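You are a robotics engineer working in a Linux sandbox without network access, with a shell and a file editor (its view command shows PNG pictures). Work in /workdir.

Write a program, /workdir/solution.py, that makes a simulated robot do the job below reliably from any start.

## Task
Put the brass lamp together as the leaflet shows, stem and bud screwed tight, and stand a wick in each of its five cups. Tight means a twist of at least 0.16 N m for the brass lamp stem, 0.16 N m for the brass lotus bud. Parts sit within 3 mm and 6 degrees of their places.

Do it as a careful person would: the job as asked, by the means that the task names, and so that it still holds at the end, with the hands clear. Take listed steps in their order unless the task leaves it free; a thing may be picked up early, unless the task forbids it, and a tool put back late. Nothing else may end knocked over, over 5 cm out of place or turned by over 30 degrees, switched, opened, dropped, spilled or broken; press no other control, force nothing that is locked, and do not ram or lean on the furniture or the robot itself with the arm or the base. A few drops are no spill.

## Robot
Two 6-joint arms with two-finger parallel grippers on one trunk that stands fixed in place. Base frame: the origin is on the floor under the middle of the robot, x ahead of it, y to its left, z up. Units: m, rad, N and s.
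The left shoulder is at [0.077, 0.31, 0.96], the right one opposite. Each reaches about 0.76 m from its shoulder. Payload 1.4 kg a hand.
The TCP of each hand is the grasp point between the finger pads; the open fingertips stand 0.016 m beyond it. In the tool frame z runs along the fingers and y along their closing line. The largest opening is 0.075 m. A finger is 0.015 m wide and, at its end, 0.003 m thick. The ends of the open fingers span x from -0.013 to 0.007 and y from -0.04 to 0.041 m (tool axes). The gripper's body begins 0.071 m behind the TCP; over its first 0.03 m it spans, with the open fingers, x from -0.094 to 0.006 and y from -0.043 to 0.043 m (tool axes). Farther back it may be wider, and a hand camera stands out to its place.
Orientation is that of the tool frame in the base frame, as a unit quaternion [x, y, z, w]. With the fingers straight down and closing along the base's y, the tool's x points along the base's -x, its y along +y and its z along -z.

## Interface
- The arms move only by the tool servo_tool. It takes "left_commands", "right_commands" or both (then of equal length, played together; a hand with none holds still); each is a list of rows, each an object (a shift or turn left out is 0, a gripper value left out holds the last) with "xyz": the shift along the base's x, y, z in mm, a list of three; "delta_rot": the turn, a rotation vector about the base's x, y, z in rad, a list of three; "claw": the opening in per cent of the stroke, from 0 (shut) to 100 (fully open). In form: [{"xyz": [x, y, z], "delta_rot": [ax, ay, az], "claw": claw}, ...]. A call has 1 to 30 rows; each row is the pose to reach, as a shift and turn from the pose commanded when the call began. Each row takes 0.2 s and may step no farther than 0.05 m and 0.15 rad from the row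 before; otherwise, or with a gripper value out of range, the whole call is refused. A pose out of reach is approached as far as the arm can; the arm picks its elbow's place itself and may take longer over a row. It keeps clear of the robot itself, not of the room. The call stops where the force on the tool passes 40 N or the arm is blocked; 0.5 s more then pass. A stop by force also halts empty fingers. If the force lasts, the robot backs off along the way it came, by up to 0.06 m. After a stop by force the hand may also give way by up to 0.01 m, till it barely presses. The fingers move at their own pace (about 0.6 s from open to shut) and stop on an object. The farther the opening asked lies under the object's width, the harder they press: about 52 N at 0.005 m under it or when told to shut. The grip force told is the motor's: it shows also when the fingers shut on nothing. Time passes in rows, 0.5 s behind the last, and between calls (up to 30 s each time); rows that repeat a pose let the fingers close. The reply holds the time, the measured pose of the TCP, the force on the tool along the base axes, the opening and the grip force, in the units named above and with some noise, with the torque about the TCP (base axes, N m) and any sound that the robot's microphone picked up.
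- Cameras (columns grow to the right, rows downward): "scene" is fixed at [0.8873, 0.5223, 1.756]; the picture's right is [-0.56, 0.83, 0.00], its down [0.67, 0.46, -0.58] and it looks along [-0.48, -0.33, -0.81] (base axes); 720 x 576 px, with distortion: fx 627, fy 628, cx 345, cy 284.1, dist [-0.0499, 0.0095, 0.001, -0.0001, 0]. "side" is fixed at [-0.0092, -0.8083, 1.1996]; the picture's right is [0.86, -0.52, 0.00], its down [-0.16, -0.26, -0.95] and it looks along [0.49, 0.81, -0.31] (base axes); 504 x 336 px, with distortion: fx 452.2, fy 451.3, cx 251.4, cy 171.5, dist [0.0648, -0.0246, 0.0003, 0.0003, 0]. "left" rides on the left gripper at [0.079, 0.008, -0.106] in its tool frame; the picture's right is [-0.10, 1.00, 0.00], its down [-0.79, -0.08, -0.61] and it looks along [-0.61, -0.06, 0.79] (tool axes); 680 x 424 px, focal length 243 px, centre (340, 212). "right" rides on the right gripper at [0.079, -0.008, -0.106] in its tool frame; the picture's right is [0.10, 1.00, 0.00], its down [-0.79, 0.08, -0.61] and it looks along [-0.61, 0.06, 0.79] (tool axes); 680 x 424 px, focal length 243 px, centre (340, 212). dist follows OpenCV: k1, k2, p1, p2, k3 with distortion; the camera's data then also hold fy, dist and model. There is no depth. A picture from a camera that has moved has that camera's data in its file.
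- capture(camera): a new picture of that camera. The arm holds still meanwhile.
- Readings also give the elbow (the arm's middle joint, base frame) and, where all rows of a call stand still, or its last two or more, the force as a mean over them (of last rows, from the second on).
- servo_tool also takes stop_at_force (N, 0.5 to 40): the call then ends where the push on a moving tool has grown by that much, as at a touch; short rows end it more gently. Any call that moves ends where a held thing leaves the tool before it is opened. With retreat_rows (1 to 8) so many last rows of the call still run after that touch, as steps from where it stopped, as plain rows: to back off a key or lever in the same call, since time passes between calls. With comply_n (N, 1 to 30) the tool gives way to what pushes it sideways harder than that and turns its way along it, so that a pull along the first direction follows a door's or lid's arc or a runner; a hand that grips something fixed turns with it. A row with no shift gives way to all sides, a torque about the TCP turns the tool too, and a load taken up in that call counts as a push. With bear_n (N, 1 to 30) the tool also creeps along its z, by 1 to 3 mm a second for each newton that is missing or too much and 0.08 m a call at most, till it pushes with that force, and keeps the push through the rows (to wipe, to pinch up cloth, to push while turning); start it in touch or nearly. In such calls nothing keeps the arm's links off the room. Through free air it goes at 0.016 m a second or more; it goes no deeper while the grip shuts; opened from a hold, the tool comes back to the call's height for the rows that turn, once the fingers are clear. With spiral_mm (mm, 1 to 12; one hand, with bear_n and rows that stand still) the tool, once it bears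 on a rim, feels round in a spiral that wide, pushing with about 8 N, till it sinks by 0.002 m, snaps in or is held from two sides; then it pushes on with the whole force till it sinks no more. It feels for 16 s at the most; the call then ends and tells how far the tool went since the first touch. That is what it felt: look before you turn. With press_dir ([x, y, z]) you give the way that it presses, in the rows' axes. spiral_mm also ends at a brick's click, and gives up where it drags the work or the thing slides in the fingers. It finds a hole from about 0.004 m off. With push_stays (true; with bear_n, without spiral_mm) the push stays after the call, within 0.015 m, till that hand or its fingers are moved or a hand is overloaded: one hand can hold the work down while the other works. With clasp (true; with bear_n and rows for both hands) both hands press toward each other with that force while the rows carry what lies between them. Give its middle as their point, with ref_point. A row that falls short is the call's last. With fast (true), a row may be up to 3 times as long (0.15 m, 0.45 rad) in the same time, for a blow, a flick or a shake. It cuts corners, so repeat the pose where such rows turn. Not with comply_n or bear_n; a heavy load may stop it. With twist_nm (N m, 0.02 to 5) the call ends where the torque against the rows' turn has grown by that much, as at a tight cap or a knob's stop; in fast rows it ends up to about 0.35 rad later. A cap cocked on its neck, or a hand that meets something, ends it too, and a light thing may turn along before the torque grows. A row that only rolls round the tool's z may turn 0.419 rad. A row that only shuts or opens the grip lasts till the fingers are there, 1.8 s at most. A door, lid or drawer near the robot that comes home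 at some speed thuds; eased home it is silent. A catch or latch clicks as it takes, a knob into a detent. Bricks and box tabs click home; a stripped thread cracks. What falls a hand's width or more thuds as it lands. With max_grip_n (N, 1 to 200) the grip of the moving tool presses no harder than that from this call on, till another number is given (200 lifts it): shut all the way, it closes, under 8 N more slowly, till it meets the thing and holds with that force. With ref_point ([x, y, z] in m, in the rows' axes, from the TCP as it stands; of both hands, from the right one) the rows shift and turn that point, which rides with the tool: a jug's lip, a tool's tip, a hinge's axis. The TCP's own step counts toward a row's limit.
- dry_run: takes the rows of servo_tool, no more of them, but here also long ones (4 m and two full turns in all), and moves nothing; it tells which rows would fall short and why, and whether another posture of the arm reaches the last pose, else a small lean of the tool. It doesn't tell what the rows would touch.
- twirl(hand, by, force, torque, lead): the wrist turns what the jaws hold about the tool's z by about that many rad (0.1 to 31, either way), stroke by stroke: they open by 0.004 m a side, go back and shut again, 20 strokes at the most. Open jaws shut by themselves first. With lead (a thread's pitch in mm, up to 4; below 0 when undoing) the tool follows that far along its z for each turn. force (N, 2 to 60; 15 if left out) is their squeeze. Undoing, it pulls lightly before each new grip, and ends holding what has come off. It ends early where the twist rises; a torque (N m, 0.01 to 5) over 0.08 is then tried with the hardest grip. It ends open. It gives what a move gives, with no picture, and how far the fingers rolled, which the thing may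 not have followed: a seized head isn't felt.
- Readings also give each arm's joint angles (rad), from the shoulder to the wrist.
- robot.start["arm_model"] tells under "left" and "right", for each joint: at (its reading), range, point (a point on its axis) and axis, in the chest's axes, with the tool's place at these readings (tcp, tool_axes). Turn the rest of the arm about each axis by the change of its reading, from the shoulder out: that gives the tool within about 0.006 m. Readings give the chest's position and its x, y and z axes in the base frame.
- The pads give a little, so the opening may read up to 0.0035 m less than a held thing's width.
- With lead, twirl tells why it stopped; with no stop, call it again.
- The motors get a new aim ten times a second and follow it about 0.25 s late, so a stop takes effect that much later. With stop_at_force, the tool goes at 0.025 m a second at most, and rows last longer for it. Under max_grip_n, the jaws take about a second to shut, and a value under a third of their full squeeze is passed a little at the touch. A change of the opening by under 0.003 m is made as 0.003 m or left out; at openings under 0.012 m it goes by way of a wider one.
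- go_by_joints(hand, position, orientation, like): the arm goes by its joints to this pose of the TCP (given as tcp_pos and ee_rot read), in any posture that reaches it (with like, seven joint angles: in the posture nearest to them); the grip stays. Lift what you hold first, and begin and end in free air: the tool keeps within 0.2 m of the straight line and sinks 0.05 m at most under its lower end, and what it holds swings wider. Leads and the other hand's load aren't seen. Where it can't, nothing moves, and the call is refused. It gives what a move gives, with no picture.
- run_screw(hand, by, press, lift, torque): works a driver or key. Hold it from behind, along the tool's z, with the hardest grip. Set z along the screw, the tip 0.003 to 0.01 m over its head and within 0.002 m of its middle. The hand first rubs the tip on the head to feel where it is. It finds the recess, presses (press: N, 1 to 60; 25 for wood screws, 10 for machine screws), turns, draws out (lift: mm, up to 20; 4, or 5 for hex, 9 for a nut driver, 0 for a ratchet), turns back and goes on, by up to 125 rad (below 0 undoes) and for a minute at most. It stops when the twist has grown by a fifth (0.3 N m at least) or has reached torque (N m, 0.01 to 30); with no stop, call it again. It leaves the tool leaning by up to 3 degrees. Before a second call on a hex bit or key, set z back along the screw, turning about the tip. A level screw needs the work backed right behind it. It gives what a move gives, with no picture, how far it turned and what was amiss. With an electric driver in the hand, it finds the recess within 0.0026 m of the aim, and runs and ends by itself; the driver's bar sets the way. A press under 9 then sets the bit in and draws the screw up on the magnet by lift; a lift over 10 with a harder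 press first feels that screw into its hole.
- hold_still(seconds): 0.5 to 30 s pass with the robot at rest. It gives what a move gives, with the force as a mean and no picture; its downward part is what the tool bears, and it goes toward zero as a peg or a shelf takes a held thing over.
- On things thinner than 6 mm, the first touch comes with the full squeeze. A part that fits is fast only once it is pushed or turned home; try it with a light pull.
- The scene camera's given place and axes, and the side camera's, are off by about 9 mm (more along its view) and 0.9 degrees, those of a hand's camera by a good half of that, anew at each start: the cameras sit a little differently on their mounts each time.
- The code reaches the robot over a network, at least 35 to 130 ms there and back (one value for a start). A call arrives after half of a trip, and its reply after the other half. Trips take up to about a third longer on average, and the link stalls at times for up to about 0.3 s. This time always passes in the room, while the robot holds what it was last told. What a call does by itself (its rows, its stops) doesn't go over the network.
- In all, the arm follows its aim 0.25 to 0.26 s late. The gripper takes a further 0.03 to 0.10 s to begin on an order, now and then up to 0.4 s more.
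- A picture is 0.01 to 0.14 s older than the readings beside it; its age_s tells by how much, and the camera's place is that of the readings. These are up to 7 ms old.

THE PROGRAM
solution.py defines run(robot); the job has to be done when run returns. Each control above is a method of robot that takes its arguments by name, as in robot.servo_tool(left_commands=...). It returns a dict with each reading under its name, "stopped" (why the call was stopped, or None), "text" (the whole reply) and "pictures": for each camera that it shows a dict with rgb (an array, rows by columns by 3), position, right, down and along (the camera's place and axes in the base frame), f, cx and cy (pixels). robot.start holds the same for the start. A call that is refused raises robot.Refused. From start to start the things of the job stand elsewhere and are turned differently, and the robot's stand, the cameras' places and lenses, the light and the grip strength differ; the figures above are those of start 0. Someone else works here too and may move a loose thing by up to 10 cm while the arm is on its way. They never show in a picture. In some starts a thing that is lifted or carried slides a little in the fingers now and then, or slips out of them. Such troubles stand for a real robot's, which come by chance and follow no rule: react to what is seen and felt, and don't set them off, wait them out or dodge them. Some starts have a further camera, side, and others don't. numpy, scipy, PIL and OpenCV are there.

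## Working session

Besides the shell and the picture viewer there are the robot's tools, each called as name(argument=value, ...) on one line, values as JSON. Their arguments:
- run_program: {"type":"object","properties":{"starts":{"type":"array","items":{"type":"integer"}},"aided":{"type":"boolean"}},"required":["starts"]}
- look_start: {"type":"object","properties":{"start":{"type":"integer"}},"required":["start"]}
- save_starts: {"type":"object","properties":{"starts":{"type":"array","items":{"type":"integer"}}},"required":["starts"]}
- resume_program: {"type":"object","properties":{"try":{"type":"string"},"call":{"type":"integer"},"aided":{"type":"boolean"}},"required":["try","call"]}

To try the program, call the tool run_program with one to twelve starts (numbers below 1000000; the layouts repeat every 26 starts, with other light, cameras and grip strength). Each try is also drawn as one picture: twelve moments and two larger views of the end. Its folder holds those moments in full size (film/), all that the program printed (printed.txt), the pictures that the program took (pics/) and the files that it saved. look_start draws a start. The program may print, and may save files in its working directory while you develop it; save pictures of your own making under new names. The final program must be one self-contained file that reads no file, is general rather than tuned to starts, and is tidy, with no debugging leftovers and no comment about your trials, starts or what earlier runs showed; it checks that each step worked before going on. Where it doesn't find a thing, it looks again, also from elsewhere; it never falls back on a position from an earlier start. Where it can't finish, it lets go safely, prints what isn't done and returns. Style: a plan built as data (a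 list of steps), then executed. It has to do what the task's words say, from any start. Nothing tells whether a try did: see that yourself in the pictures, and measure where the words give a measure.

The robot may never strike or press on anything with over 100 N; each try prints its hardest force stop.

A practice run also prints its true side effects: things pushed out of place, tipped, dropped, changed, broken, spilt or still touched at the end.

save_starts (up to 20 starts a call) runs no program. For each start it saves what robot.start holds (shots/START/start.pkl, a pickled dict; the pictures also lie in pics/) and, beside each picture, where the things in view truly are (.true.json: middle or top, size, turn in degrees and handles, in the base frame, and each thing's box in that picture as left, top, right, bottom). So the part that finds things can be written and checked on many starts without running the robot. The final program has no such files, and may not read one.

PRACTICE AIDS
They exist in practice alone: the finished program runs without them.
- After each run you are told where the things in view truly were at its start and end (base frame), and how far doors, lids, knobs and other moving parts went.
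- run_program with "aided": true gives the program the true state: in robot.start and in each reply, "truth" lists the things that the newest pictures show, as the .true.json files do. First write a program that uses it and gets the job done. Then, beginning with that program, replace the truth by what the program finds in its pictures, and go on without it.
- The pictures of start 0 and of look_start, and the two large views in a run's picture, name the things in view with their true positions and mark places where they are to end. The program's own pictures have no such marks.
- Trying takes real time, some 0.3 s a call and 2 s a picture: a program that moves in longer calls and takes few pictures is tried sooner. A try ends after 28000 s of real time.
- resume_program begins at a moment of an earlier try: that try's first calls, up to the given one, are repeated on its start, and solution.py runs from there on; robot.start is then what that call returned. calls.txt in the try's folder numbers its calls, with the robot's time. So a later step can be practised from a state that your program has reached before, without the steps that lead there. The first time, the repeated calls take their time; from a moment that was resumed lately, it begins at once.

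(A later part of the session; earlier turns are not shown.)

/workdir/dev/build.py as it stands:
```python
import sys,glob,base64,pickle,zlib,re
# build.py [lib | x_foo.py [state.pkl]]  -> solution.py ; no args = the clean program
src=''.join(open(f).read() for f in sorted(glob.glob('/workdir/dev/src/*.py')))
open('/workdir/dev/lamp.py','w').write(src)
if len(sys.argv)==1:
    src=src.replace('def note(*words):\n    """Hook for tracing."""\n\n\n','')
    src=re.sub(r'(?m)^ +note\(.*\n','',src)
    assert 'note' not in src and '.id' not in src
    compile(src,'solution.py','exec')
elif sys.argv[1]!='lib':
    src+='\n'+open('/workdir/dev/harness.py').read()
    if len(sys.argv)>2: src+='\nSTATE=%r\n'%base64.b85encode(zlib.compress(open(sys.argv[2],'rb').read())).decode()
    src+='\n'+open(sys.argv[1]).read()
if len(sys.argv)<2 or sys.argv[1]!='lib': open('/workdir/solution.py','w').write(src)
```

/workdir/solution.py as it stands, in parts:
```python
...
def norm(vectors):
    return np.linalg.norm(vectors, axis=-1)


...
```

```bash
cd /workdir; sed -n 330,583p dev/src/70_job.py
```

```text
    def lay_aside(self, arm, wished=None):
        """Put the held part down: as wished, or else at a resting place, or else just as it hangs."""
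        places = resting_places(self.scene, arm.held.moved(arm.pose), self.scene.parts)
        if arm.held.shape is RING and arm.held.pose[2, 2] > 0:
            with suppress(Trouble):
                return self.tip_over(arm, plan_tipping(arm, self.scene, places))
        for goals in ([] if wished is None else [wished], places, [as_it_hangs(arm, place[:3, 3]) for place in places[:3]]):
            with suppress(Trouble):
                plan_giving(arm, self.scene, goals, 12 * MM)
                break
        return self.set_down(arm, lambda: goals, 12 * MM)[1]

    def fetch(self, shape, goals):
        """Get a part into a hand that can put it at one of the goals, by way of resting places if need be; gives that arm."""
        for arm in self.arms:
            if arm.held:
                return arm
        if all(part.tries >= 4 for part in self.loose(shape)):  # what is known of them may be wrong
            for part in self.loose(shape):
                self.forget(part)
        part = min(self.seek(shape), key=lambda part: (part.tries, part.middle[2] < 0.87, part.tilt < 30 * DEG, part.middle[1]))
        part.tries += 1
        for _ in range(3):
            route = self.take(part, goals)
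            if any(route.goal is goal for goal in goals):
                return route.arm
            part = self.lay_aside(route.arm, route.goal)
        raise Trouble(f"no grip on the {shape.name} will do")

    def recover(self, keep_hold):
        """Draw the hands back, and empty them unless they are to keep hold."""
        for arm in self.arms:
            cramped = self.scene and clearances(arm, self.scene, arm.joints[None], arm.width)[1].min() < MARGIN
            if arm.keeps_hold:
                if cramped:
                    self.lift(arm)
                if not keep_hold:
                    self.lay_aside(arm)
                continue
            if arm.held:
                self.lost.append(arm.held.moved(arm.pose))
                arm.held = None
            arm.bear(0, np.clip(arm.width + FINGER_ROOM, 0.03, MAX_OPENING))
            if cramped:
                self.back_off(arm)

    # the steps

    def find_foot(self):
        for shape in (STEM, FOOT):
            part = self.seek(shape)[0]
        self.lamp[FOOT] = part
        self.scene.mind_leaflet(part)

    def put_on(self, shape):
        """Fetch a part and put it on its stud; gives a view of it there."""
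        carrier = self.lamp[STUDS[shape]]
        depth = SEATS[carrier.shape] + carrier.shape.height - SEATS[shape]
        top_of = lambda part: transform(part.pose, part.shape.height * UP)
        seats = lambda: [shift(*top_of(carrier) - depth * UP)]
        arm = self.fetch(shape, seats())
        above = lambda height: shift(z=depth + height) @ plan_giving(arm, self.scene, seats())[1]
        views = self.sight_lamp(arm, carrier, above(HOVER + 10 * MM))
        self.refind_held(arm, views[-1])
        self.travel(arm, above(HOVER))

        def stud_top():
            latest = [*views, arm.look()]
            self.refind_lamp(latest)
            self.refind_held(arm, latest[-1])
            stud = best_fit([(Part(carrier.shape, carrier.pose), SEATED)], latest, self.scene.screens(carrier), reaches=(4, 3, 2))
            note("stud", (twist_between(carrier.pose, stud.pose) * 1e3).round(1), "%.2f" % stud.match, ((arm.pose @ arm.held.pose)[:3, 3] - top_of(stud)).round(4) * 1e3)
            return top_of(stud if stud.match > 0.6 else carrier)

        for ahead, aside in np.array(SWEEPS) * MM:
            top = stud_top()
            away = top - arm.base
            sunk = self.thread(arm, shift(*top) @ turn("z", np.arctan2(away[1], away[0])) @ shift(ahead, aside), depth)
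            if sunk and norm(stud_top()[:2] - (arm.pose @ arm.held.pose)[:2, 3]) < 6 * MM:
                self.lamp[shape], self.turned[shape] = self.let_go(arm), 0.0
                return arm.look()
            arm.withdraw(shift(z=top[2] + HOVER - (arm.pose @ arm.held.pose)[2, 3]) @ arm.pose)
        raise Trouble(f"the {shape.name} doesn't go on its stud")

    def thread(self, arm, top, depth):
        """Draw the held part, tipped, along x over the stud's top till its hole catches, and let it down; tells whether it sank."""
        upright = inverse(top) @ arm.placing(top)
        at = lambda ahead, height, tilt: top @ shift(ahead, 0, height) @ turn("y", -tilt) @ upright

        def has_room(tilt):
            joints, slack = arm.backward(np.array([at(-5 * MM, HOVER, tilt), at(-5 * MM, -3 * MM, tilt), at(2 * MM, -6 * MM, tilt)]))
            centres, radii = arm_spheres(arm, joints, arm.width)
            return slack.min() > 0.02 and (self.scene.distance(centres, self.scene.parts) > radii).all()

        def height_after(*poses):
            arm.follow(poses)
            self.check_hold(arm)
            note("thread", "%.0f" % (tilt / DEG), ((inverse(top) @ arm.pose @ arm.held.pose)[:3, 3] * 1e3).round(1), arm.force)
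            return (arm.pose @ arm.held.pose)[2, 3] - top[2, 3]

        tilt = next(filter(has_room, np.array([8, 5, 2]) * DEG), 0.0)
        start, behind = at(-5 * MM, HOVER, tilt), at(-5 * MM, -3.5 * MM, tilt)
        touch = height_after(*straight(arm.pose, start, 8 * MM, 0.05), start, *straight(start, behind, 4.3 * MM))
        beyond, level = at(2 * MM, touch - 4.5 * MM, tilt), at(1.5 * MM, touch - 6 * MM, 0)
        height = height_after(*straight(behind, beyond, 3.3 * MM), *straight(beyond, level, 4 * MM, 0.04), at(0, touch - 7 * MM, 0))
        caught = height < touch - 0.7 * MM
        if not caught or arm.held.shape in THREADS:
            return caught
        return height_after(*straight(arm.pose, shift(z=-depth - height - 4 * MM) @ arm.pose, 4 * MM)) < touch - depth + 6 * MM

    def verify(self, part, sits_right, views):
        """Whether a part on the lamp sits right, by these views or else by fresh ones; gives also the part as it was seen."""
        nearest = min(self.arms, key=lambda arm: norm(arm.pose[:3, 3] - part.middle))
        arm, near = (nearest, nearest.pose) if norm(nearest.pose[:3, 3] - part.middle) < 0.12 else self.standpoint(part)
        for again in (False, True):
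            if again:
                arm, near = self.standpoint(part)
                views = self.views_of(arm, part, near, count=3)
            views = self.sight_lamp(arm, part, near, views)
            found = best_fit([(Part(part.shape, part.pose), doubt) for doubt in (SEATED, ASKEW)], views, self.scene.screens(part))
            note("seat", part.shape.name, ((found.middle - part.middle) * 1e3).round(1), "tilt %.1f match %.2f" % (found.tilt / DEG, found.match), [v.id for v in views])
            if found.tilt < 6 * DEG and sits_right(found.middle - part.middle, found.match):
                return True, found
        return False, found

    def mount(self, shape):
        """Put a part on its stud, unless it is there, and see that it sits right; if not, it counts as loose again."""
        views = [] if shape in self.lamp else [self.put_on(shape)]
        right, found = self.verify(self.lamp[shape], lambda miss, match: norm(miss) < 5 * MM and match > 0.5, views)
        if not right and (self.turned[shape] == 0 or found.match < 0.5):
            self.lamp.pop(shape).pose = found.pose
            raise Trouble(f"the {shape.name} doesn't sit right")

    def tighten(self, shape):
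        """Turn a part clockwise, stroke by stroke, till the wrist feels it tight."""
        self.mount(shape)
        part = self.lamp[shape]
        arm, first, sweep = plan_strokes(self.arms, self.scene, part)
        note("strokes", arm.name, "%.0f" % (sweep / DEG), (inverse(part.pose) @ first)[:3, 2:].T)
        part.shunned += (first,)
        count = int(np.ceil(sweep / (30 * DEG)))
        stroke = turn("z", np.linspace(0, -sweep, 4 * count + 1)) @ inverse(part.pose) @ first
        views = self.sight_lamp(arm, self.column(), part.pose @ stroke[2 * count] @ shift(z=-RUN_UP))
        self.travel(arm, part.pose @ stroke[0] @ shift(z=-RUN_UP), shape.width + FINGER_ROOM)
        self.refind_lamp(views + [arm.look()])
        arm.approach(part.pose @ stroke[0], -RUN_UP * stroke[0, :3, 2])

        def resistance(start, end):
            arm.follow(part.pose @ stroke[4 * start + 1:4 * end + 1])
            return arm.moment[2]

        idle, tight, limit = [resistance(leg, leg + 1) for leg in range(count)], 0, max(self.turned[shape], THREADS[shape]) + 15
        note("idle", np.array(idle))
        while tight < 2:
            if self.turned[shape] > limit:
                raise Trouble(f"the {shape.name} doesn't get tight")
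            views = [arm.look()]
            arm.follow(part.pose @ stroke[-2::-1])
            self.refind_lamp(views + [arm.look()])
            arm.grip(0)
            if arm.width < 0.5 * shape.width:
                raise Trouble(f"the {shape.name} isn't between the fingers")
            arm.burden, arm.burden_point = np.r_[1.5 * UP, 0, 0, 0], np.zeros(3)
            marks = range(count + 1) if tight or self.turned[shape] + sweep > THREADS[shape] - 1 else (0, count)
            for start, end in zip(marks, marks[1:]):
                torque = resistance(start, end) - idle[end - 1]
                self.turned[shape] += sweep * (end - start) / count
                tight = tight + torque // TIGHT if torque > TIGHT and self.turned[shape] > 0.6 * THREADS[shape] else 0
                note("turn", "%.1f %.2f" % (self.turned[shape], torque), (twist_between(part.pose @ stroke[4 * end], arm.pose) * 1e3).round(0), arm.force, "%.1f" % (arm.width * 1e3))
                if tight >= 2:
                    break
            arm.bear(0, shape.width + FINGER_ROOM)
        print(f"The {shape.name} is tight: it resists with {torque:.2f} N m.")
        self.turned[shape] = max(self.turned[shape], THREADS[shape])
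        self.back_off(arm)

    def fill_cups(self, count):
        """Stand wicks in the cups till so many are filled."""
        while len(self.cups) < count:
            ring, free = self.lamp[RING], [cup for cup in range(len(CUPS)) if cup not in self.cups]
            goals = lambda: list(ring.pose @ CUP_FLOORS[free] @ shift(z=1.0 * MM))
            arm = self.fetch(WICK, goals())
            free = [cup for cup, goal in zip(free, goals()) if parts_distance(goal[None, :3, 3], self.loose(WICK)) > 12 * MM]
            views = self.sight_lamp(arm, ring, shift(z=LIFT) @ plan_giving(arm, self.scene, goals())[1])
            self.refind_held(arm, views[-1])
            k, wick = self.set_down(arm, goals, 4 * MM, views)
            self.cups[free[k]] = wick
            self.check_wick(free[k], [arm.look()], 2.3 * MM)

    def check_wick(self, cup, views, leeway):
        """See that a wick stands upright in the middle of this cup; if not, it counts as loose again."""
        right, found = self.verify(self.cups[cup], lambda miss, match: norm(miss[:2]) < leeway and match > 0.7, views)
        if not right:
            self.cups.pop(cup).pose = found.pose
            raise Trouble("a wick doesn't stand right")

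    def review(self):
        """See that all wicks still stand."""
        self.fill_cups(len(CUPS))
        arm, near = self.standpoint(self.lamp[RING])
        views = self.views_of(arm, self.lamp[RING], near, count=3)
        for cup in range(len(CUPS)):
            self.check_wick(cup, views, 2.7 * MM)

    def clear_hands(self):
        for arm in self.arms:
            self.park(arm)


PLAN = [
    ("look the counter over", Job.survey),
    ("find the foot", Job.find_foot),
    ("put the dish on the foot", Job.mount, DISH),
    ("stand the stem on the foot", Job.mount, STEM),
    ("screw the stem tight", Job.tighten, STEM),
    ("put the ring on the stem", Job.mount, RING),
    ("stand the bud on the stem", Job.mount, BUD),
    ("screw the bud tight", Job.tighten, BUD),
    *[(f"stand wick {count} in a cup", Job.fill_cups, count) for count in range(1, len(CUPS) + 1)],
    ("see that all wicks stand", Job.review),
    ("draw the hands back", Job.clear_hands),
]
ATTEMPTS = 16
SETBACKS = (Trouble, ValueError, IndexError, cv2.error)  # the last three: pictures from which nothing can be reckoned


def carry_out(job, title, action, *arguments):
    """Do one step, afresh after each setback; tells whether it got done."""
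    used = 0
    while used < ATTEMPTS:
        try:
            action(job, *arguments)
            return True
        except SETBACKS as setback:
            print(f"{title}: {setback}")
            note("TROUBLE", title, setback, *([] if isinstance(setback, Trouble) else [__import__("traceback").format_exc()]))
            used += getattr(setback, "effort", 1)
        for _ in range(3):
            with suppress(*SETBACKS):
                job.recover(keep_hold=used % 2 == 1 and used < ATTEMPTS)
                break
    return False


def run(robot):
    job = Job(robot)
    for number, step in enumerate(PLAN):
        if not carry_out(job, *step):
            with suppress(*SETBACKS):
                job.clear_hands()
            print("Not done: " + "; ".join(title for title, *_ in PLAN[number:]))
            return
    print("The lamp is put together, with a wick in each cup.")
```

```bash
cd /workdir/dev; export OMP_NUM_THREADS=1 OPENBLAS_NUM_THREADS=1; diff -rq src src_bak14; python build.py; cd ..; grep -n -i "note(\|debug\|pickle\|open(\|checkpoint\|truth" solution.py; python -m py_compile solution.py && wc -l solution.py; cp solution.py dev/solution_035.py; tail -5 solution.py; ps aux --sort=-rss | head -4 | cut -c1-150; free -m
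```

```text
2039 solution.py
            with suppress(*SETBACKS):
                job.clear_hands()
            print("Not done: " + "; ".join(title for title, *_ in PLAN[number:]))
            return
    print("The lamp is put together, with a wick in each cup.")
USER       PID %CPU %MEM    VSZ   RSS TTY      STAT START   TIME COMMAND
root         1  0.4  0.3  67388 15400 ?        S<Ll Dec25   6:07 /process_api --firecracker-init --addr 0.0.0.0:2024 --max-ws-buffer-size 32768 --bloc
agent     9334  0.0  0.1   7112  4240 ?        R    17:56   0:00 ps aux --sort=-rss
               total        used        free      shared  buff/cache   available
Mem:            3984         374        3392          13         461        3610
Swap:              0           0           0
```

run_program(starts=[210,211,212,213,214,215,216,217,218,219])

```text
start 210: the program ran to its end; ended at 1403 s after 683 calls; force stops 0; side effects: none; picture: runs/035_start210/film.png
truly, at the start (base frame, m): brass lamp foot middle [0.429, 0.253, 0.784], turned -159.0 degrees; brass drip dish middle [0.474, 0.059, 0.771], turned 9.0 degrees; five-cup lamp ring middle [0.406, -0.08, 0.772], turned -90.0 degrees; cotton wick middle [0.335, 0.121, 0.766], turned -48.0 degrees; cotton wick middle [0.438, -0.161, 0.779], turned -15.0 degrees; cotton wick middle [0.376, 0.066, 0.779], turned 57.0 degrees; cotton wick middle [0.383, -0.227, 0.756], turned 156.0 degrees; cotton wick middle [0.35, -0.209, 0.766], turned -38.0 degrees; brass lamp stem middle [0.475, -0.16, 0.827], turned -90.0 degrees; brass lotus bud middle [0.542, -0.12, 0.769], turned -10.0 degrees; lamp parts board middle [0.405, -0.045, 0.762], turned -90.0 degrees; small potted plant middle [0.623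, -0.114, 0.825], turned -90.0 degrees; swing switch middle [0.624, -0.285, 0.802], turned to -0.0 degrees (shut 0.0, open 24.0); umbrella switch middle [0.624, -0.332, 0.802], turned to -0.0 degrees (shut 0.0, open 24.0); yellow sari doll middle [0.642, 0.101, 0.841], turned 90.0 degrees; carousel switch middle [0.624, -0.379, 0.802], turned to -0.0 degrees (shut 0.0, open 24.0)
truly, at the end (base frame, m): brass lamp foot middle [0.428, 0.253, 0.784], turned -160.0 degrees; brass drip dish middle [0.427, 0.253, 0.799], turned 25.0 degrees; five-cup lamp ring middle [0.423, 0.251, 0.914], turned -59.0 degrees; cotton wick middle [0.446, 0.297, 0.924], turned 100.0 degrees; cotton wick middle [0.473, 0.249, 0.924], turned 29.0 degrees; cotton wick middle [0.388, 0.229, 0.924], turned 90.0 degrees; cotton wick middle [0.438, 0.208, 0.924], turned 177.0 degrees; cotton wick middle [0.392, 0.284, 0.924], turned 51.0 degrees; brass lamp stem middle [0.428, 0.253, 0.869], turned -72.0 degrees; brass lotus bud middle [0.428, 0.253, 0.948], turned -51.0 degrees; lamp leaflet middle [0.408, 0.583, 0.883], turned -88.0 degrees; sponge middle [0.35, -0.54, 0.766]
truly, parts that move: swing switch turns from 0 (shut) to 24 (open) degrees: -0 at the start, -0 to -0 on the way, -0 at the end; umbrella switch turns from 0 (shut) to 24 (open) degrees: -0 at the start, -0 to -0 on the way, -0 at the end; carousel switch turns from 0 (shut) to 24 (open) degrees: -0 at the start, -0 to -0 on the way, -0 at the end; blue-frocked doll rider turns from -70 (shut) to 70 (open) degrees: -0 at the start, -0 to -0 on the way, -0 at the end; rose-frocked doll rider turns from -70 (shut) to 70 (open) degrees: -0 at the start, -0 to -0 on the way, -0 at the end; speed dial turns from 0 (shut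) to 120 (open) degrees: 60 at the start, 60 to 60 on the way, 60 at the end; lights switch turns from 0 (shut) to 24 (open) degrees: 24 at the start, 24 to 24 on the way, 24 at the end; canopy tassel turns from -60 (shut) to 60 (open) degrees: 0 at the start, 0 to 0 on the way, 0 at the end
The stem is tight: it resists with 0.44 N m.
The bud is tight: it resists with 0.54 N m.
stand wick 1 in a cup: a wick doesn't stand right
stand wick 1 in a cup: a pose is out of reach
stand wick 5 in a cup: the wick is no longer there
stand wick 5 in a cup: the wick has been moved
stand wick 5 in a cup: the wick has been moved
The lamp is put together, with a wick in each cup.

start 211: the program ran to its end; ended at 1433 s after 587 calls; force stops 0; side effects: none; picture: runs/035_start211/film.png
truly, at the start (base frame, m): brass lamp foot middle [0.436, 0.069, 0.784], turned -51.0 degrees; brass drip dish middle [0.491, -0.112, 0.771], turned -91.0 degrees; five-cup lamp ring middle [0.45, -0.232, 0.772], turned -91.0 degrees; cotton wick middle [0.403, -0.102, 0.779], turned -156.0 degrees; cotton wick middle [0.572, -0.228, 0.766], turned -173.0 degrees; cotton wick middle [0.39, -0.15, 0.779], turned 149.0 degrees; cotton wick middle [0.311, -0.112, 0.757], turned 90.0 degrees; cotton wick middle [0.365, -0.244, 0.779], turned -140.0 degrees; brass lamp stem middle [0.518, -0.313, 0.827], turned -91.0 degrees; brass lotus bud middle [0.576, -0.293, 0.765], turned -53.0 degrees; lamp parts board middle [0.45, -0.197, 0.762], turned -91.0 degrees; lamp leaflet middle [0.429, 0.401, 0.883], turned -92.0 degrees; small potted plant middle [0.673, -0.264, 0.825], turned -90.0 degrees
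truly, at the end (base frame, m): brass lamp foot middle [0.436, 0.07, 0.784], turned -53.0 degrees; brass drip dish middle [0.437, 0.07, 0.799], turned -74.0 degrees; five-cup lamp ring middle [0.432, 0.07, 0.914], turned -101.0 degrees; cotton wick middle [0.402, -0.102, 0.78], turned -156.0 degrees; cotton wick middle [0.572, -0.228, 0.766], turned -173.0 degrees; cotton wick middle [0.39, -0.15, 0.78], turned 148.0 degrees; cotton wick middle [0.311, -0.112, 0.757], turned 90.0 degrees; cotton wick middle [0.364, -0.243, 0.78], turned -140.0 degrees; brass lamp stem middle [0.436, 0.07, 0.869], turned -92.0 degrees; brass lotus bud middle [0.444, 0.247, 0.766], turned 145.0 degrees; lamp leaflet middle [0.429, 0.402, 0.883], turned -92.0 degrees; sponge middle [0.4, -0.69, 0.766]
truly, parts that move: blue-frocked doll rider turns from -70 (shut) to 70 (open) degrees: -0 at the start, -0 to -0 on the way, -0 at the end; rose-frocked doll rider turns from -70 (shut) to 70 (open) degrees: -0 at the start, -0 to -0 on the way, -0 at the end; umbrella switch turns from 0 (shut) to 24 (open) degrees: -0 at the start, -0 to -0 on the way, -0 at the end; carousel switch turns from 0 (shut) to 24 (open) degrees: -0 at the start, -0 to -0 on the way, -0 at the end; swing switch turns from 0 (shut) to 24 (open) degrees: -0 at the start, -0 to -0 on the way, -0 at the end; lights switch turns from 0 (shut) to 24 (open) degrees: 24 at the start, 24 to 24 on the way, 24 at the end; canopy tassel turns from -60 (shut) to 60 (open) degrees: 0 at the start, 0 to 0 on the way, 0 at the end; umbrella ride canopy turns from 0 (shut) to 360 (open) degrees: -0 at the start, -0 to -0 on the way, -0 at the end
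The stem is tight: it resists with 0.30 N m.
stand the bud on the stem: the bud is no longer there
stand the bud on the stem: the bud doesn't sit right
stand the bud on the stem: the bud is no longer there
stand the bud on the stem: the bud is no longer there
stand the bud on the stem: the bud has been moved
stand the bud on the stem: the bud is out of reach
stand the bud on the stem: the bud has been moved
stand the bud on the stem: the bud is no longer there
stand the bud on the stem: the bud is no longer there
stand the bud on the stem: the hand is blocked
stand the bud on the stem: the bud is out of reach
stand the bud on the stem: the bud is out of reach
stand the bud on the stem: the hand is blocked
stand the bud on the stem: the bud is no longer there
stand the bud on the stem: the bud has been moved
stand the bud on the stem: the bud is no longer there
Not done: stand the bud on the stem; screw the bud tight; stand wick 1 in a cup; stand wick 2 in a cup; stand wick 3 in a cup; stand wick 4 in a cup; stand wick 5 in a cup; see that all wicks stand; draw the hands back

start 212: the program ran to its end; ended at 1218 s after 602 calls; force stops 0; side effects: none; picture: runs/035_start212/film.png
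truly, at the start (base frame, m): brass lamp foot middle [0.422, 0.216, 0.784], turned 169.0 degrees; brass drip dish middle [0.49, 0.0, 0.771], turned -93.0 degrees; five-cup lamp ring middle [0.444, -0.118, 0.772], turned -93.0 degrees; cotton wick middle [0.309, 0.003, 0.757], turned 85.0 degrees; cotton wick middle [0.433, -0.262, 0.757], turned 177.0 degrees; cotton wick middle [0.399, 0.025, 0.779], turned -59.0 degrees; cotton wick middle [0.34, -0.241, 0.766], turned 40.0 degrees; cotton wick middle [0.34, -0.132, 0.779], turned -79.0 degrees; brass lamp stem middle [0.509, -0.202, 0.827], turned -93.0 degrees; brass lotus bud middle [0.568, -0.18, 0.763], turned 10.0 degrees; lamp parts board middle [0.446, -0.083, 0.762], turned -93.0 degrees; small potted plant middle [0.673, -0.164, 0.825], turned -90.0 degrees; swing switch middle [0.674, -0.335, 0.802], turned to -0.0 degrees (shut 0.0, open 24.0); umbrella switch middle [0.674, -0.382, 0.802], turned to -0.0 degrees (shut 0.0, open 24.0); sponge middle [0.4, -0.59, 0.766]; carousel switch middle [0.674, -0.429, 0.802], turned to -0.0 degrees (shut 0.0, open 24.0)
truly, at the end (base frame, m): brass lamp foot middle [0.42, 0.215, 0.784], turned 165.0 degrees; brass drip dish middle [0.42, 0.214, 0.799], turned -69.0 degrees; five-cup lamp ring middle [0.417, 0.212, 0.914], turned -61.0 degrees; cotton wick middle [0.382, 0.191, 0.924], turned -130.0 degrees; cotton wick middle [0.429, 0.17, 0.924], turned 58.0 degrees; cotton wick middle [0.441, 0.256, 0.924], turned 15.0 degrees; cotton wick middle [0.467, 0.21, 0.924], turned 121.0 degrees; cotton wick middle [0.386, 0.246, 0.924], turned -38.0 degrees; brass lamp stem middle [0.42, 0.215, 0.869], turned -84.0 degrees; brass lotus bud middle [0.42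, 0.215, 0.948], turned -100.0 degrees; lamp leaflet middle [0.452, 0.557, 0.883], turned -89.0 degrees; sponge middle [0.4, -0.59, 0.766]
truly, parts that move: swing switch turns from 0 (shut) to 24 (open) degrees: -0 at the start, -0 to -0 on the way, -0 at the end; umbrella switch turns from 0 (shut) to 24 (open) degrees: -0 at the start, -0 to -0 on the way, -0 at the end; carousel switch turns from 0 (shut) to 24 (open) degrees: -0 at the start, -0 to -0 on the way, -0 at the end; rose-frocked doll rider turns from -70 (shut) to 70 (open) degrees: -0 at the start, -0 to -0 on the way, -0 at the end; blue-frocked doll rider turns from -70 (shut) to 70 (open) degrees: -0 at the start, -0 to -0 on the way, -0 at the end; lights switch turns from 0 (shut) to 24 (open) degrees: 24 at the start, 24 to 24 on the way, 24 at the end; speed dial turns from 0 (shut) to 120 (open) degrees: 60 at the start, 60 to 60 on the way, 60 at the end; canopy tassel turns from -60 (shut) to 60 (open) degrees: 0 at the start, 0 to 0 on the way, 0 at the end
The stem is tight: it resists with 0.55 N m.
The bud is tight: it resists with 0.39 N m.
The lamp is put together, with a wick in each cup.

start 213: the program ran to its end; ended at 1146 s after 577 calls; force stops 0; side effects: none; picture: runs/035_start213/film.png
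truly, at the start (base frame, m): brass lamp foot middle [0.385, 0.302, 0.784], turned -128.0 degrees; brass drip dish middle [0.462, 0.134, 0.771], turned 102.0 degrees; five-cup lamp ring middle [0.409, -0.014, 0.772], turned -93.0 degrees; cotton wick middle [0.304, 0.139, 0.779], turned -101.0 degrees; cotton wick middle [0.31, 0.004, 0.779], turned -156.0 degrees; cotton wick middle [0.314, 0.078, 0.779], turned -150.0 degrees; cotton wick middle [0.502, -0.137, 0.779], turned -8.0 degrees; cotton wick middle [0.497, 0.009, 0.779], turned 44.0 degrees; brass lamp stem middle [0.474, -0.097, 0.827], turned -93.0 degrees; brass lotus bud middle [0.38, -0.118, 0.777], turned -7.0 degrees; lamp parts board middle [0.411, 0.021, 0.762], turned -93.0 degrees; small potted plant middle [0.623, -0.063, 0.825], turned -90.0 degrees; yellow sari doll middle [0.642, 0.151, 0.841], turned 90.0 degrees; swing switch middle [0.624, -0.235, 0.802], turned to -0.0 degrees (shut 0.0, open 24.0); umbrella switch middle [0.624, -0.282, 0.802], turned to -0.0 degrees (shut 0.0, open 24.0); clay dancer figurine middle [0.591, 0.487, 0.823], turned 2.0 degrees
truly, at the end (base frame, m): brass lamp foot middle [0.385, 0.302, 0.784], turned -128.0 degrees; brass drip dish middle [0.386, 0.302, 0.799], turned 110.0 degrees; five-cup lamp ring middle [0.382, 0.3, 0.914], turned -56.0 degrees; cotton wick middle [0.402, 0.346, 0.924], turned -12.0 degrees; cotton wick middle [0.397, 0.259, 0.924], turned -112.0 degrees; cotton wick middle [0.431, 0.301, 0.924], turned -111.0 degrees; cotton wick middle [0.349, 0.276, 0.924], turned 26.0 degrees; cotton wick middle [0.349, 0.332, 0.924], turned 115.0 degrees; brass lamp stem middle [0.385, 0.302, 0.869], turned -75.0 degrees; brass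 lotus bud middle [0.385, 0.302, 0.948], turned -128.0 degrees; lamp leaflet middle [0.396, 0.632, 0.883], turned -90.0 degrees; sponge middle [0.35, -0.49, 0.766]
truly, parts that move: swing switch turns from 0 (shut) to 24 (open) degrees: -0 at the start, -0 to -0 on the way, -0 at the end; umbrella switch turns from 0 (shut) to 24 (open) degrees: -0 at the start, -0 to -0 on the way, -0 at the end; blue-frocked doll rider turns from -70 (shut) to 70 (open) degrees: -0 at the start, -0 to -0 on the way, -0 at the end; rose-frocked doll rider turns from -70 (shut) to 70 (open) degrees: -0 at the start, -0 to -0 on the way, -0 at the end; speed dial turns from 0 (shut) to 120 (open) degrees: 60 at the start, 60 to 60 on the way, 60 at the end; lights switch turns from 0 (shut) to 24 (open) degrees: 24 at the start, 24 to 24 on the way, 24 at the end; carousel switch turns from 0 (shut) to 24 (open) degrees: -0 at the start, -0 to -0 on the way, -0 at the end; canopy tassel turns from -60 (shut) to 60 (open) degrees: 0 at the start, 0 to 0 on the way, 0 at the end
The stem is tight: it resists with 0.45 N m.
The bud is tight: it resists with 0.44 N m.
The lamp is put together, with a wick in each cup.

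start 214: the program ran to its end; ended at 1358 s after 722 calls; force stops 0; side effects: none; picture: runs/035_start214/film.png
truly, at the start (base frame, m): brass lamp foot middle [0.532, 0.199, 0.784], turned 24.0 degrees; brass drip dish middle [0.545, -0.027, 0.771], turned -93.0 degrees; five-cup lamp ring middle [0.5, -0.144, 0.772], turned -93.0 degrees; cotton wick middle [0.632, -0.13, 0.761], turned 132.0 degrees; cotton wick middle [0.399, -0.228, 0.779], turned -6.0 degrees; cotton wick middle [0.461, -0.004, 0.779], turned 93.0 degrees; cotton wick middle [0.44, -0.034, 0.779], turned -29.0 degrees; cotton wick middle [0.631, -0.17, 0.76], turned 82.0 degrees; brass lamp stem middle [0.565, -0.228, 0.827], turned -93.0 degrees; brass lotus bud middle [0.517, -0.24, 0.777], turned -85.0 degrees; sponge middle [0.45, -0.59, 0.766]; lamp parts board middle [0.501, -0.109, 0.762], turned -93.0 degrees
truly, at the end (base frame, m): brass lamp foot middle [0.532, 0.199, 0.784], turned 21.0 degrees; brass drip dish middle [0.531, 0.199, 0.799], turned -75.0 degrees; five-cup lamp ring middle [0.528, 0.197, 0.914], turned -66.0 degrees; cotton wick middle [0.502, 0.232, 0.924], turned 175.0 degrees; cotton wick middle [0.489, 0.179, 0.924], turned 40.0 degrees; cotton wick middle [0.554, 0.238, 0.924], turned 164.0 degrees; cotton wick middle [0.577, 0.19, 0.924], turned -2.0 degrees; cotton wick middle [0.538, 0.154, 0.924], turned 105.0 degrees; brass lamp stem middle [0.532, 0.199, 0.869], turned -81.0 degrees; brass lotus bud middle [0.532, 0.199, 0.948], turned -139.0 degrees; lamp leaflet middle [0.491, 0.548, 0.883], turned -92.0 degrees; sponge middle [0.45, -0.59, 0.766]
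truly, parts that move: lights switch turns from 0 (shut) to 24 (open) degrees: 24 at the start, 24 to 24 on the way, 24 at the end; carousel switch turns from 0 (shut) to 24 (open) degrees: -0 at the start, -0 to -0 on the way, -0 at the end; speed dial turns from 0 (shut) to 120 (open) degrees: 60 at the start, 60 to 60 on the way, 60 at the end; umbrella switch turns from 0 (shut) to 24 (open) degrees: -0 at the start, -0 to -0 on the way, -0 at the end; swing switch turns from 0 (shut) to 24 (open) degrees: -0 at the start, -0 to -0 on the way, -0 at the end; rose-frocked doll rider turns from -70 (shut) to 70 (open) degrees: -0 at the start, -0 to -0 on the way, -0 at the end; blue-frocked doll rider turns from -70 (shut) to 70 (open) degrees: -0 at the start, -0 to -0 on the way, -0 at the end; canopy tassel turns from -60 (shut) to 60 (open) degrees: 0 at the start, 0 to 0 on the way, 0 at the end
The stem is tight: it resists with 0.35 N m.
The bud is tight: it resists with 0.44 N m.
The lamp is put together, with a wick in each cup.

start 215: the program ran to its end; ended at 1302 s after 631 calls; force stops 0; side effects: none; picture: runs/035_start215/film.png
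truly, at the start (base frame, m): brass lamp foot middle [0.473, 0.232, 0.784], turned -113.0 degrees; brass drip dish middle [0.48, 0.058, 0.771], turned 2.0 degrees; five-cup lamp ring middle [0.456, -0.08, 0.772], turned -90.0 degrees; cotton wick middle [0.586, 0.055, 0.764], turned -105.0 degrees; cotton wick middle [0.369, 0.124, 0.766], turned 102.0 degrees; cotton wick middle [0.378, -0.213, 0.766], turned 145.0 degrees; cotton wick middle [0.586, -0.195, 0.765], turned 99.0 degrees; cotton wick middle [0.565, -0.1, 0.779], turned -56.0 degrees; brass lamp stem middle [0.525, -0.16, 0.827], turned -90.0 degrees; brass lotus bud middle [0.473, -0.197, 0.777], turned -109.0 degrees; sponge middle [0.4, -0.54, 0.766]; lamp parts board middle [0.455, -0.045, 0.762], turned -90.0 degrees; speed dial middle [0.675, -0.493, 0.813], turned to 60.0 degrees (shut 0.0, open 120.0); lights switch middle [0.675, -0.426, 0.802], turned to 24.0 degrees (shut 0.0, open 24.0); carousel switch middle [0.674, -0.379, 0.802], turned to -0.0 degrees (shut 0.0, open 24.0)
truly, at the end (base frame, m): brass lamp foot middle [0.473, 0.234, 0.784], turned -117.0 degrees; brass drip dish middle [0.472, 0.233, 0.799], turned 8.0 degrees; five-cup lamp ring middle [0.47, 0.231, 0.914], turned -58.0 degrees; cotton wick middle [0.435, 0.209, 0.924], turned -77.0 degrees; cotton wick middle [0.491, 0.277, 0.924], turned -179.0 degrees; cotton wick middle [0.484, 0.187, 0.924], turned -139.0 degrees; cotton wick middle [0.439, 0.264, 0.924], turned 139.0 degrees; cotton wick middle [0.521, 0.231, 0.924], turned -22.0 degrees; brass lamp stem middle [0.473, 0.234, 0.869], turned -86.0 degrees; brass lotus bud middle [0.473, 0.234, 0.948], turned -152.0 degrees; lamp leaflet middle [0.426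, 0.621, 0.883], turned -89.0 degrees; sponge middle [0.4, -0.54, 0.766]
truly, parts that move: speed dial turns from 0 (shut) to 120 (open) degrees: 60 at the start, 60 to 60 on the way, 60 at the end; lights switch turns from 0 (shut) to 24 (open) degrees: 24 at the start, 24 to 24 on the way, 24 at the end; carousel switch turns from 0 (shut) to 24 (open) degrees: -0 at the start, -0 to -0 on the way, -0 at the end; rose-frocked doll rider turns from -70 (shut) to 70 (open) degrees: -0 at the start, -0 to -0 on the way, -0 at the end; blue-frocked doll rider turns from -70 (shut) to 70 (open) degrees: -0 at the start, -0 to -0 on the way, -0 at the end; swing switch turns from 0 (shut) to 24 (open) degrees: -0 at the start, -0 to -0 on the way, -0 at the end; umbrella switch turns from 0 (shut) to 24 (open) degrees: -0 at the start, -0 to -0 on the way, -0 at the end; canopy tassel turns from -60 (shut) to 60 (open) degrees: 0 at the start, 0 to 0 on the way, 0 at the end
The stem is tight: it resists with 0.53 N m.
put the ring on the stem: the ring has been moved
The bud is tight: it resists with 0.45 N m.
The lamp is put together, with a wick in each cup.

start 216: the program ran to its end; ended at 1337 s after 611 calls; force stops 0; side effects: none; picture: runs/035_start216/film.png
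truly, at the start (base frame, m): brass lamp foot middle [0.419, 0.18, 0.784], turned 116.0 degrees; brass drip dish middle [0.445, -0.01, 0.771], turned -90.0 degrees; five-cup lamp ring middle [0.405, -0.13, 0.772], turned -90.0 degrees; cotton wick middle [0.374, -0.24, 0.779], turned -162.0 degrees; cotton wick middle [0.493, -0.134, 0.779], turned -36.0 degrees; cotton wick middle [0.344, -0.02, 0.779], turned -144.0 degrees; cotton wick middle [0.525, -0.041, 0.768], turned -89.0 degrees; cotton wick middle [0.265, -0.141, 0.756], turned 91.0 degrees; brass lamp stem middle [0.475, -0.21, 0.827], turned -90.0 degrees; brass lotus bud middle [0.413, -0.226, 0.777], turned 22.0 degrees; lamp parts board middle [0.405, -0.095, 0.762], turned -90.0 degrees; small potted plant middle [0.623, -0.164, 0.825], turned -90.0 degrees; yellow sari doll middle [0.642, 0.051, 0.841], turned 90.0 degrees; swing switch middle [0.624, -0.335, 0.802], turned to -0.0 degrees (shut 0.0, open 24.0)
truly, at the end (base frame, m): brass lamp foot middle [0.419, 0.181, 0.784], turned 115.0 degrees; brass drip dish middle [0.418, 0.18, 0.799], turned -72.0 degrees; five-cup lamp ring middle [0.415, 0.177, 0.914], turned -58.0 degrees; cotton wick middle [0.381, 0.154, 0.924], turned -132.0 degrees; cotton wick middle [0.383, 0.21, 0.924], turned 5.0 degrees; cotton wick middle [0.436, 0.222, 0.924], turned -97.0 degrees; cotton wick middle [0.465, 0.174, 0.924], turned 148.0 degrees; cotton wick middle [0.429, 0.135, 0.924], turned -113.0 degrees; brass lamp stem middle [0.419, 0.181, 0.869], turned -90.0 degrees; brass lotus bud middle [0.419, 0.181, 0.948], turned -167.0 degrees; lamp leaflet middle [0.396, 0.522, 0.883], turned -85.0 degrees; sponge middle [0.35, -0.59, 0.766]
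truly, parts that move: swing switch turns from 0 (shut) to 24 (open) degrees: -0 at the start, -0 to -0 on the way, -0 at the end; umbrella switch turns from 0 (shut) to 24 (open) degrees: -0 at the start, -0 to -0 on the way, -0 at the end; blue-frocked doll rider turns from -70 (shut) to 70 (open) degrees: -0 at the start, -0 to -0 on the way, -0 at the end; rose-frocked doll rider turns from -70 (shut) to 70 (open) degrees: -0 at the start, -0 to -0 on the way, -0 at the end; lights switch turns from 0 (shut) to 24 (open) degrees: 24 at the start, 24 to 24 on the way, 24 at the end; carousel switch turns from 0 (shut) to 24 (open) degrees: -0 at the start, -0 to -0 on the way, -0 at the end; speed dial turns from 0 (shut) to 120 (open) degrees: 60 at the start, 60 to 60 on the way, 60 at the end; canopy tassel turns from -60 (shut) to 60 (open) degrees: 0 at the start, 0 to 0 on the way, 0 at the end
The stem is tight: it resists with 0.47 N m.
The bud is tight: it resists with 0.44 N m.
stand wick 1 in a cup: the hand is blocked
stand wick 1 in a cup: there is no free path
The lamp is put together, with a wick in each cup.

start 217: the program ran to its end; ended at 1410 s after 720 calls; force stops 0; side effects: none; picture: runs/035_start217/film.png
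truly, at the start (base frame, m): brass lamp foot middle [0.5, 0.096, 0.784], turned 41.0 degrees; brass drip dish middle [0.604, -0.075, 0.771], turned 176.0 degrees; five-cup lamp ring middle [0.505, -0.23, 0.772], turned -90.0 degrees; cotton wick middle [0.361, -0.21, 0.756], turned 76.0 degrees; cotton wick middle [0.379, -0.342, 0.766], turned 88.0 degrees; cotton wick middle [0.625, -0.336, 0.768], turned 74.0 degrees; cotton wick middle [0.507, -0.141, 0.779], turned 110.0 degrees; cotton wick middle [0.461, -0.107, 0.779], turned -143.0 degrees; brass lamp stem middle [0.575, -0.31, 0.827], turned -90.0 degrees; brass lotus bud middle [0.479, -0.027, 0.763], turned 102.0 degrees; lamp leaflet middle [0.479, 0.429, 0.883], turned -90.0 degrees; sponge middle [0.45, -0.69, 0.766]; clay dancer figurine middle [0.691, 0.287, 0.823], turned 2.0 degrees; yellow marigold middle [0.683, 0.486, 0.773], turned -90.0 degrees
truly, at the end (base frame, m): brass lamp foot middle [0.499, 0.096, 0.784], turned 39.0 degrees; brass drip dish middle [0.499, 0.096, 0.799], turned -166.0 degrees; five-cup lamp ring middle [0.495, 0.096, 0.914], turned -93.0 degrees; cotton wick middle [0.482, 0.052, 0.924], turned 86.0 degrees; cotton wick middle [0.534, 0.066, 0.924], turned 113.0 degrees; cotton wick middle [0.453, 0.097, 0.924], turned 126.0 degrees; cotton wick middle [0.487, 0.14, 0.924], turned 126.0 degrees; cotton wick middle [0.539, 0.12, 0.924], turned -101.0 degrees; brass lamp stem middle [0.499, 0.096, 0.869], turned -76.0 degrees; brass lotus bud middle [0.499, 0.096, 0.948], turned -132.0 degrees; lamp leaflet middle [0.479, 0.429, 0.883], turned -90.0 degrees; sponge middle [0.45, -0.69, 0.766]
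truly, parts that move: umbrella switch turns from 0 (shut) to 24 (open) degrees: -0 at the start, -0 to -0 on the way, -0 at the end; swing switch turns from 0 (shut) to 24 (open) degrees: -0 at the start, -0 to -0 on the way, -0 at the end; carousel switch turns from 0 (shut) to 24 (open) degrees: -0 at the start, -0 to -0 on the way, -0 at the end; rose-frocked doll rider turns from -70 (shut) to 70 (open) degrees: -0 at the start, -0 to -0 on the way, -0 at the end; blue-frocked doll rider turns from -70 (shut) to 70 (open) degrees: -0 at the start, -0 to -0 on the way, -0 at the end; canopy tassel turns from -60 (shut) to 60 (open) degrees: 0 at the start, 0 to 0 on the way, 0 at the end; lights switch turns from 0 (shut) to 24 (open) degrees: 24 at the start, 24 to 24 on the way, 24 at the end; umbrella ride canopy turns from 0 (shut) to 360 (open) degrees: -0 at the start, -0 to -0 on the way, -0 at the end
The stem is tight: it resists with 0.36 N m.
stand the bud on the stem: the bud doesn't go on its stud
stand the bud on the stem: the bud can't be put down in this grip
The bud is tight: it resists with 0.50 N m.
stand wick 5 in a cup: there is no free path
The lamp is put together, with a wick in each cup.

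start 218: the program ran to its end; ended at 1389 s after 643 calls; force stops 0; side effects: none; picture: runs/035_start218/film.png
truly, at the start (base frame, m): brass lamp foot middle [0.421, 0.141, 0.784], turned 105.0 degrees; brass drip dish middle [0.444, -0.058, 0.771], turned -91.0 degrees; five-cup lamp ring middle [0.403, -0.177, 0.772], turned -91.0 degrees; cotton wick middle [0.506, -0.152, 0.779], turned -165.0 degrees; cotton wick middle [0.296, -0.232, 0.779], turned 84.0 degrees; cotton wick middle [0.262, 0.011, 0.756], turned -75.0 degrees; cotton wick middle [0.525, -0.016, 0.769], turned -90.0 degrees; cotton wick middle [0.352, -0.079, 0.779], turned -151.0 degrees; brass lamp stem middle [0.471, -0.258, 0.827], turned -91.0 degrees; brass lotus bud middle [0.316, -0.281, 0.777], turned -160.0 degrees; lamp parts board middle [0.403, -0.142, 0.762], turned -91.0 degrees; small potted plant middle [0.623, -0.214, 0.825], turned -90.0 degrees; swing switch middle [0.624, -0.385, 0.802], turned to -0.0 degrees (shut 0.0, open 24.0); yellow sari doll middle [0.642, 0.001, 0.841], turned 90.0 degrees; umbrella switch middle [0.624, -0.432, 0.802], turned to -0.0 degrees (shut 0.0, open 24.0); carousel switch middle [0.624, -0.479, 0.802], turned to -0.0 degrees (shut 0.0, open 24.0)
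truly, at the end (base frame, m): brass lamp foot middle [0.421, 0.141, 0.784], turned 104.0 degrees; brass drip dish middle [0.421, 0.14, 0.799], turned -71.0 degrees; five-cup lamp ring middle [0.417, 0.139, 0.914], turned -56.0 degrees; cotton wick middle [0.385, 0.171, 0.924], turned -135.0 degrees; cotton wick middle [0.383, 0.115, 0.924], turned 135.0 degrees; cotton wick middle [0.434, 0.097, 0.924], turned 108.0 degrees; cotton wick middle [0.436, 0.183, 0.924], turned 108.0 degrees; cotton wick middle [0.468, 0.139, 0.924], turned -124.0 degrees; brass lamp stem middle [0.421, 0.141, 0.869], turned -68.0 degrees; brass lotus bud middle [0.421, 0.141, 0.948], turned -163.0 degrees; lamp leaflet middle [0.416, 0.521, 0.883], turned -91.0 degrees; sponge middle [0.35, -0.64, 0.766]
truly, parts that move: swing switch turns from 0 (shut) to 24 (open) degrees: -0 at the start, -0 to -0 on the way, -0 at the end; umbrella switch turns from 0 (shut) to 24 (open) degrees: -0 at the start, -0 to -0 on the way, -0 at the end; carousel switch turns from 0 (shut) to 24 (open) degrees: -0 at the start, -0 to -0 on the way, -0 at the end; blue-frocked doll rider turns from -70 (shut) to 70 (open) degrees: -0 at the start, -0 to -0 on the way, -0 at the end; rose-frocked doll rider turns from -70 (shut) to 70 (open) degrees: -0 at the start, -0 to -0 on the way, -0 at the end; lights switch turns from 0 (shut) to 24 (open) degrees: 24 at the start, 24 to 24 on the way, 24 at the end; canopy tassel turns from -60 (shut) to 60 (open) degrees: 0 at the start, 0 to 0 on the way, 0 at the end; canopy tassel turns from -60 (shut) to 60 (open) degrees: 0 at the start, 0 to 0 on the way, 0 at the end
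The stem is tight: it resists with 0.45 N m.
put the ring on the stem: the ring has been moved
The bud is tight: it resists with 0.49 N m.
The lamp is put together, with a wick in each cup.

start 219: the program ran to its end; ended at 1355 s after 772 calls; force stops 0; side effects: none; picture: runs/035_start219/film.png
truly, at the start (base frame, m): brass lamp foot middle [0.472, 0.157, 0.784], turned -148.0 degrees; brass drip dish middle [0.504, -0.066, 0.771], turned -90.0 degrees; five-cup lamp ring middle [0.465, -0.186, 0.772], turned -90.0 degrees; cotton wick middle [0.492, -0.29, 0.779], turned 146.0 degrees; cotton wick middle [0.408, -0.095, 0.779], turned 114.0 degrees; cotton wick middle [0.321, -0.167, 0.757], turned 91.0 degrees; cotton wick middle [0.352, -0.303, 0.779], turned 13.0 degrees; cotton wick middle [0.577, -0.204, 0.779], turned 162.0 degrees; brass lamp stem middle [0.535, -0.266, 0.827], turned -90.0 degrees; brass lotus bud middle [0.417, -0.273, 0.777], turned 98.0 degrees; lamp parts board middle [0.465, -0.151, 0.762], turned -90.0 degrees; small potted plant middle [0.673, -0.214, 0.825], turned -90.0 degrees
truly, at the end (base frame, m): brass lamp foot middle [0.472, 0.157, 0.784], turned -150.0 degrees; brass drip dish middle [0.471, 0.157, 0.799], turned -62.0 degrees; five-cup lamp ring middle [0.468, 0.155, 0.914], turned -57.0 degrees; cotton wick middle [0.436, 0.187, 0.924], turned -162.0 degrees; cotton wick middle [0.488, 0.2, 0.924], turned -143.0 degrees; cotton wick middle [0.433, 0.132, 0.924], turned -23.0 degrees; cotton wick middle [0.484, 0.114, 0.924], turned 98.0 degrees; cotton wick middle [0.516, 0.155, 0.924], turned -149.0 degrees; brass lamp stem middle [0.472, 0.157, 0.869], turned -88.0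 degrees; brass lotus bud middle [0.472, 0.157, 0.948], turned -161.0 degrees; lamp leaflet middle [0.462, 0.484, 0.883], turned -92.0 degrees; sponge middle [0.4, -0.64, 0.766]
truly, parts that move: blue-frocked doll rider turns from -70 (shut) to 70 (open) degrees: -0 at the start, -0 to -0 on the way, -0 at the end; carousel switch turns from 0 (shut) to 24 (open) degrees: -0 at the start, -0 to -0 on the way, -0 at the end; umbrella switch turns from 0 (shut) to 24 (open) degrees: -0 at the start, -0 to -0 on the way, -0 at the end; lights switch turns from 0 (shut) to 24 (open) degrees: 24 at the start, 24 to 24 on the way, 24 at the end; swing switch turns from 0 (shut) to 24 (open) degrees: -0 at the start, -0 to -0 on the way, -0 at the end; rose-frocked doll rider turns from -70 (shut) to 70 (open) degrees: -0 at the start, -0 to -0 on the way, -0 at the end; floral-frocked doll rider turns from -70 (shut) to 70 (open) degrees: -0 at the start, -0 to -0 on the way, -0 at the end; canopy tassel turns from -60 (shut) to 60 (open) degrees: 0 at the start, 0 to 0 on the way, 0 at the end
The stem is tight: it resists with 0.42 N m.
put the ring on the stem: the ring has been moved
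The bud is tight: it resists with 0.45 N m.
The lamp is put together, with a wick in each cup.
```

```bash
cd /workdir; cmp solution.py dev/solution_035.py && cmp solution.py runs/035_start210/solution.py && echo same; python - <<'E'
import numpy as np,cv2
D={210:((.428,.253),(.427,.253),(.423,.251),(.428,.253),(.428,.253),[(.446,.297),(.473,.249),(.388,.229),(.438,.208),(.392,.284)]),
212:((.42,.215),(.42,.214),(.417,.212),(.42,.215),(.42,.215),[(.382,.191),(.429,.17),(.441,.256),(.467,.21),(.386,.246)]),
213:((.385,.302),(.386,.302),(.382,.3),(.385,.302),(.385,.302),[(.402,.346),(.397,.259),(.431,.301),(.349,.276),(.349,.332)]),
214:((.532,.199),(.531,.199),(.528,.197),(.532,.199),(.532,.199),[(.502,.232),(.489,.179),(.554,.238),(.577,.19),(.538,.154)]),
215:((.473,.234),(.472,.233),(.47,.231),(.473,.234),(.473,.234),[(.435,.209),(.491,.277),(.484,.187),(.439,.264),(.521,.231)]),
216:((.419,.181),(.418,.18),(.415,.177),(.419,.181),(.419,.181),[(.381,.154),(.383,.21),(.436,.222),(.465,.174),(.429,.135)]),
217:((.499,.096),(.499,.096),(.495,.096),(.499,.096),(.499,.096),[(.482,.052),(.534,.066),(.453,.097),(.487,.14),(.539,.12)]),
218:((.421,.141),(.421,.14),(.417,.139),(.421,.141),(.421,.141),[(.385,.171),(.383,.115),(.434,.097),(.436,.183),(.468,.139)]),
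219:((.472,.157),(.471,.157),(.468,.155),(.472,.157),(.472,.157),[(.436,.187),(.488,.2),(.433,.132),(.484,.114),(.516,.155)])}
Y={210:-59,212:-61,213:-56,214:-66,215:-58,216:-58,217:-93,218:-56,219:-57}
for s,(f,d,r,st,b,w) in D.items():
    f,d,r,st,b,w=map(np.array,(f,d,r,st,b,w))
    y=np.radians(Y[s]); u=np.array([np.sin(y),-np.cos(y)])  # the box middle of a five-armed ring lies 4.4 mm toward one cup
    hub=r-.0044*u
    cups=hub+.046*np.array([[np.cos(a),np.sin(a)] for a in np.arctan2(u[1],u[0])+np.arange(5)*2*np.pi/5])
    dd=np.linalg.norm(w[:,None]-cups,axis=2)
    print(s,'dish %.1f hub %.1f stem %.1f bud %.1f'%tuple(1e3*np.linalg.norm(x-f) for x in (d,hub,st,b)),'wicks',(dd.min(1)*1e3).round(1),sorted(dd.argmin(1)))
ims=[cv2.imread(f'runs/035_start{s}/film.png')[600:1000,0:640] for s in range(210,220) if s!=211]
cv2.imwrite('/tmp/ends.png',np.vstack([np.hstack(ims[k:k+3]) for k in (0,3,6)]))
E
ls runs/035_start211 runs/035_start211/film; wc -l runs/035_start211/calls.txt
```

```text
same
210 dish 1.0 hub 1.3 stem 0.0 bud 0.0 wicks [1.9 0.5 0.9 1.  0.6] [np.int64(0), np.int64(1), np.int64(2), np.int64(3), np.int64(4)]
212 dish 1.0 hub 1.2 stem 0.0 bud 0.0 wicks [1.6 1.2 0.7 1.6 1.3] [np.int64(0), np.int64(1), np.int64(2), np.int64(3), np.int64(4)]
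213 dish 1.0 hub 0.8 stem 0.0 bud 0.0 wicks [0.7 1.5 0.6 1.7 1.3] [np.int64(0), np.int64(1), np.int64(2), np.int64(3), np.int64(4)]
214 dish 1.0 hub 0.2 stem 0.0 bud 0.0 wicks [1.2 1.5 1.2 0.8 1.5] [np.int64(0), np.int64(1), np.int64(2), np.int64(3), np.int64(4)]
215 dish 1.4 hub 1.0 stem 0.0 bud 0.0 wicks [0.3 1.  1.9 1.2 1.6] [np.int64(0), np.int64(1), np.int64(2), np.int64(3), np.int64(4)]
216 dish 1.4 hub 1.7 stem 0.0 bud 0.0 wicks [1.6 1.2 0.  2.2 0.9] [np.int64(0), np.int64(1), np.int64(2), np.int64(3), np.int64(4)]
217 dish 0.0 hub 0.5 stem 0.0 bud 0.0 wicks [1.2 1.4 1.3 0.5 1.3] [np.int64(0), np.int64(1), np.int64(2), np.int64(3), np.int64(4)]
218 dish 1.0 hub 0.6 stem 0.0 bud 0.0 wicks [1.4 0.9 0.7 1.7 1.6] [np.int64(0), np.int64(1), np.int64(2), np.int64(3), np.int64(4)]
219 dish 1.0 hub 0.5 stem 0.0 bud 0.0 wicks [0.7 0.4 0.4 1.1 1.6] [np.int64(0), np.int64(1), np.int64(2), np.int64(3), np.int64(4)]
runs/035_start211:
calls.txt
film
film.png
pics
printed.txt
solution.py

runs/035_start211/film:
00_0s.png
01_35s.png
02_107s.png
03_156s.png
04_225s.png
05_313s.png
06_492s.png
07_696s.png
08_906s.png
09_1067s.png
10_1257s.png
11_1433s.png
587 runs/035_start211/calls.txt
```

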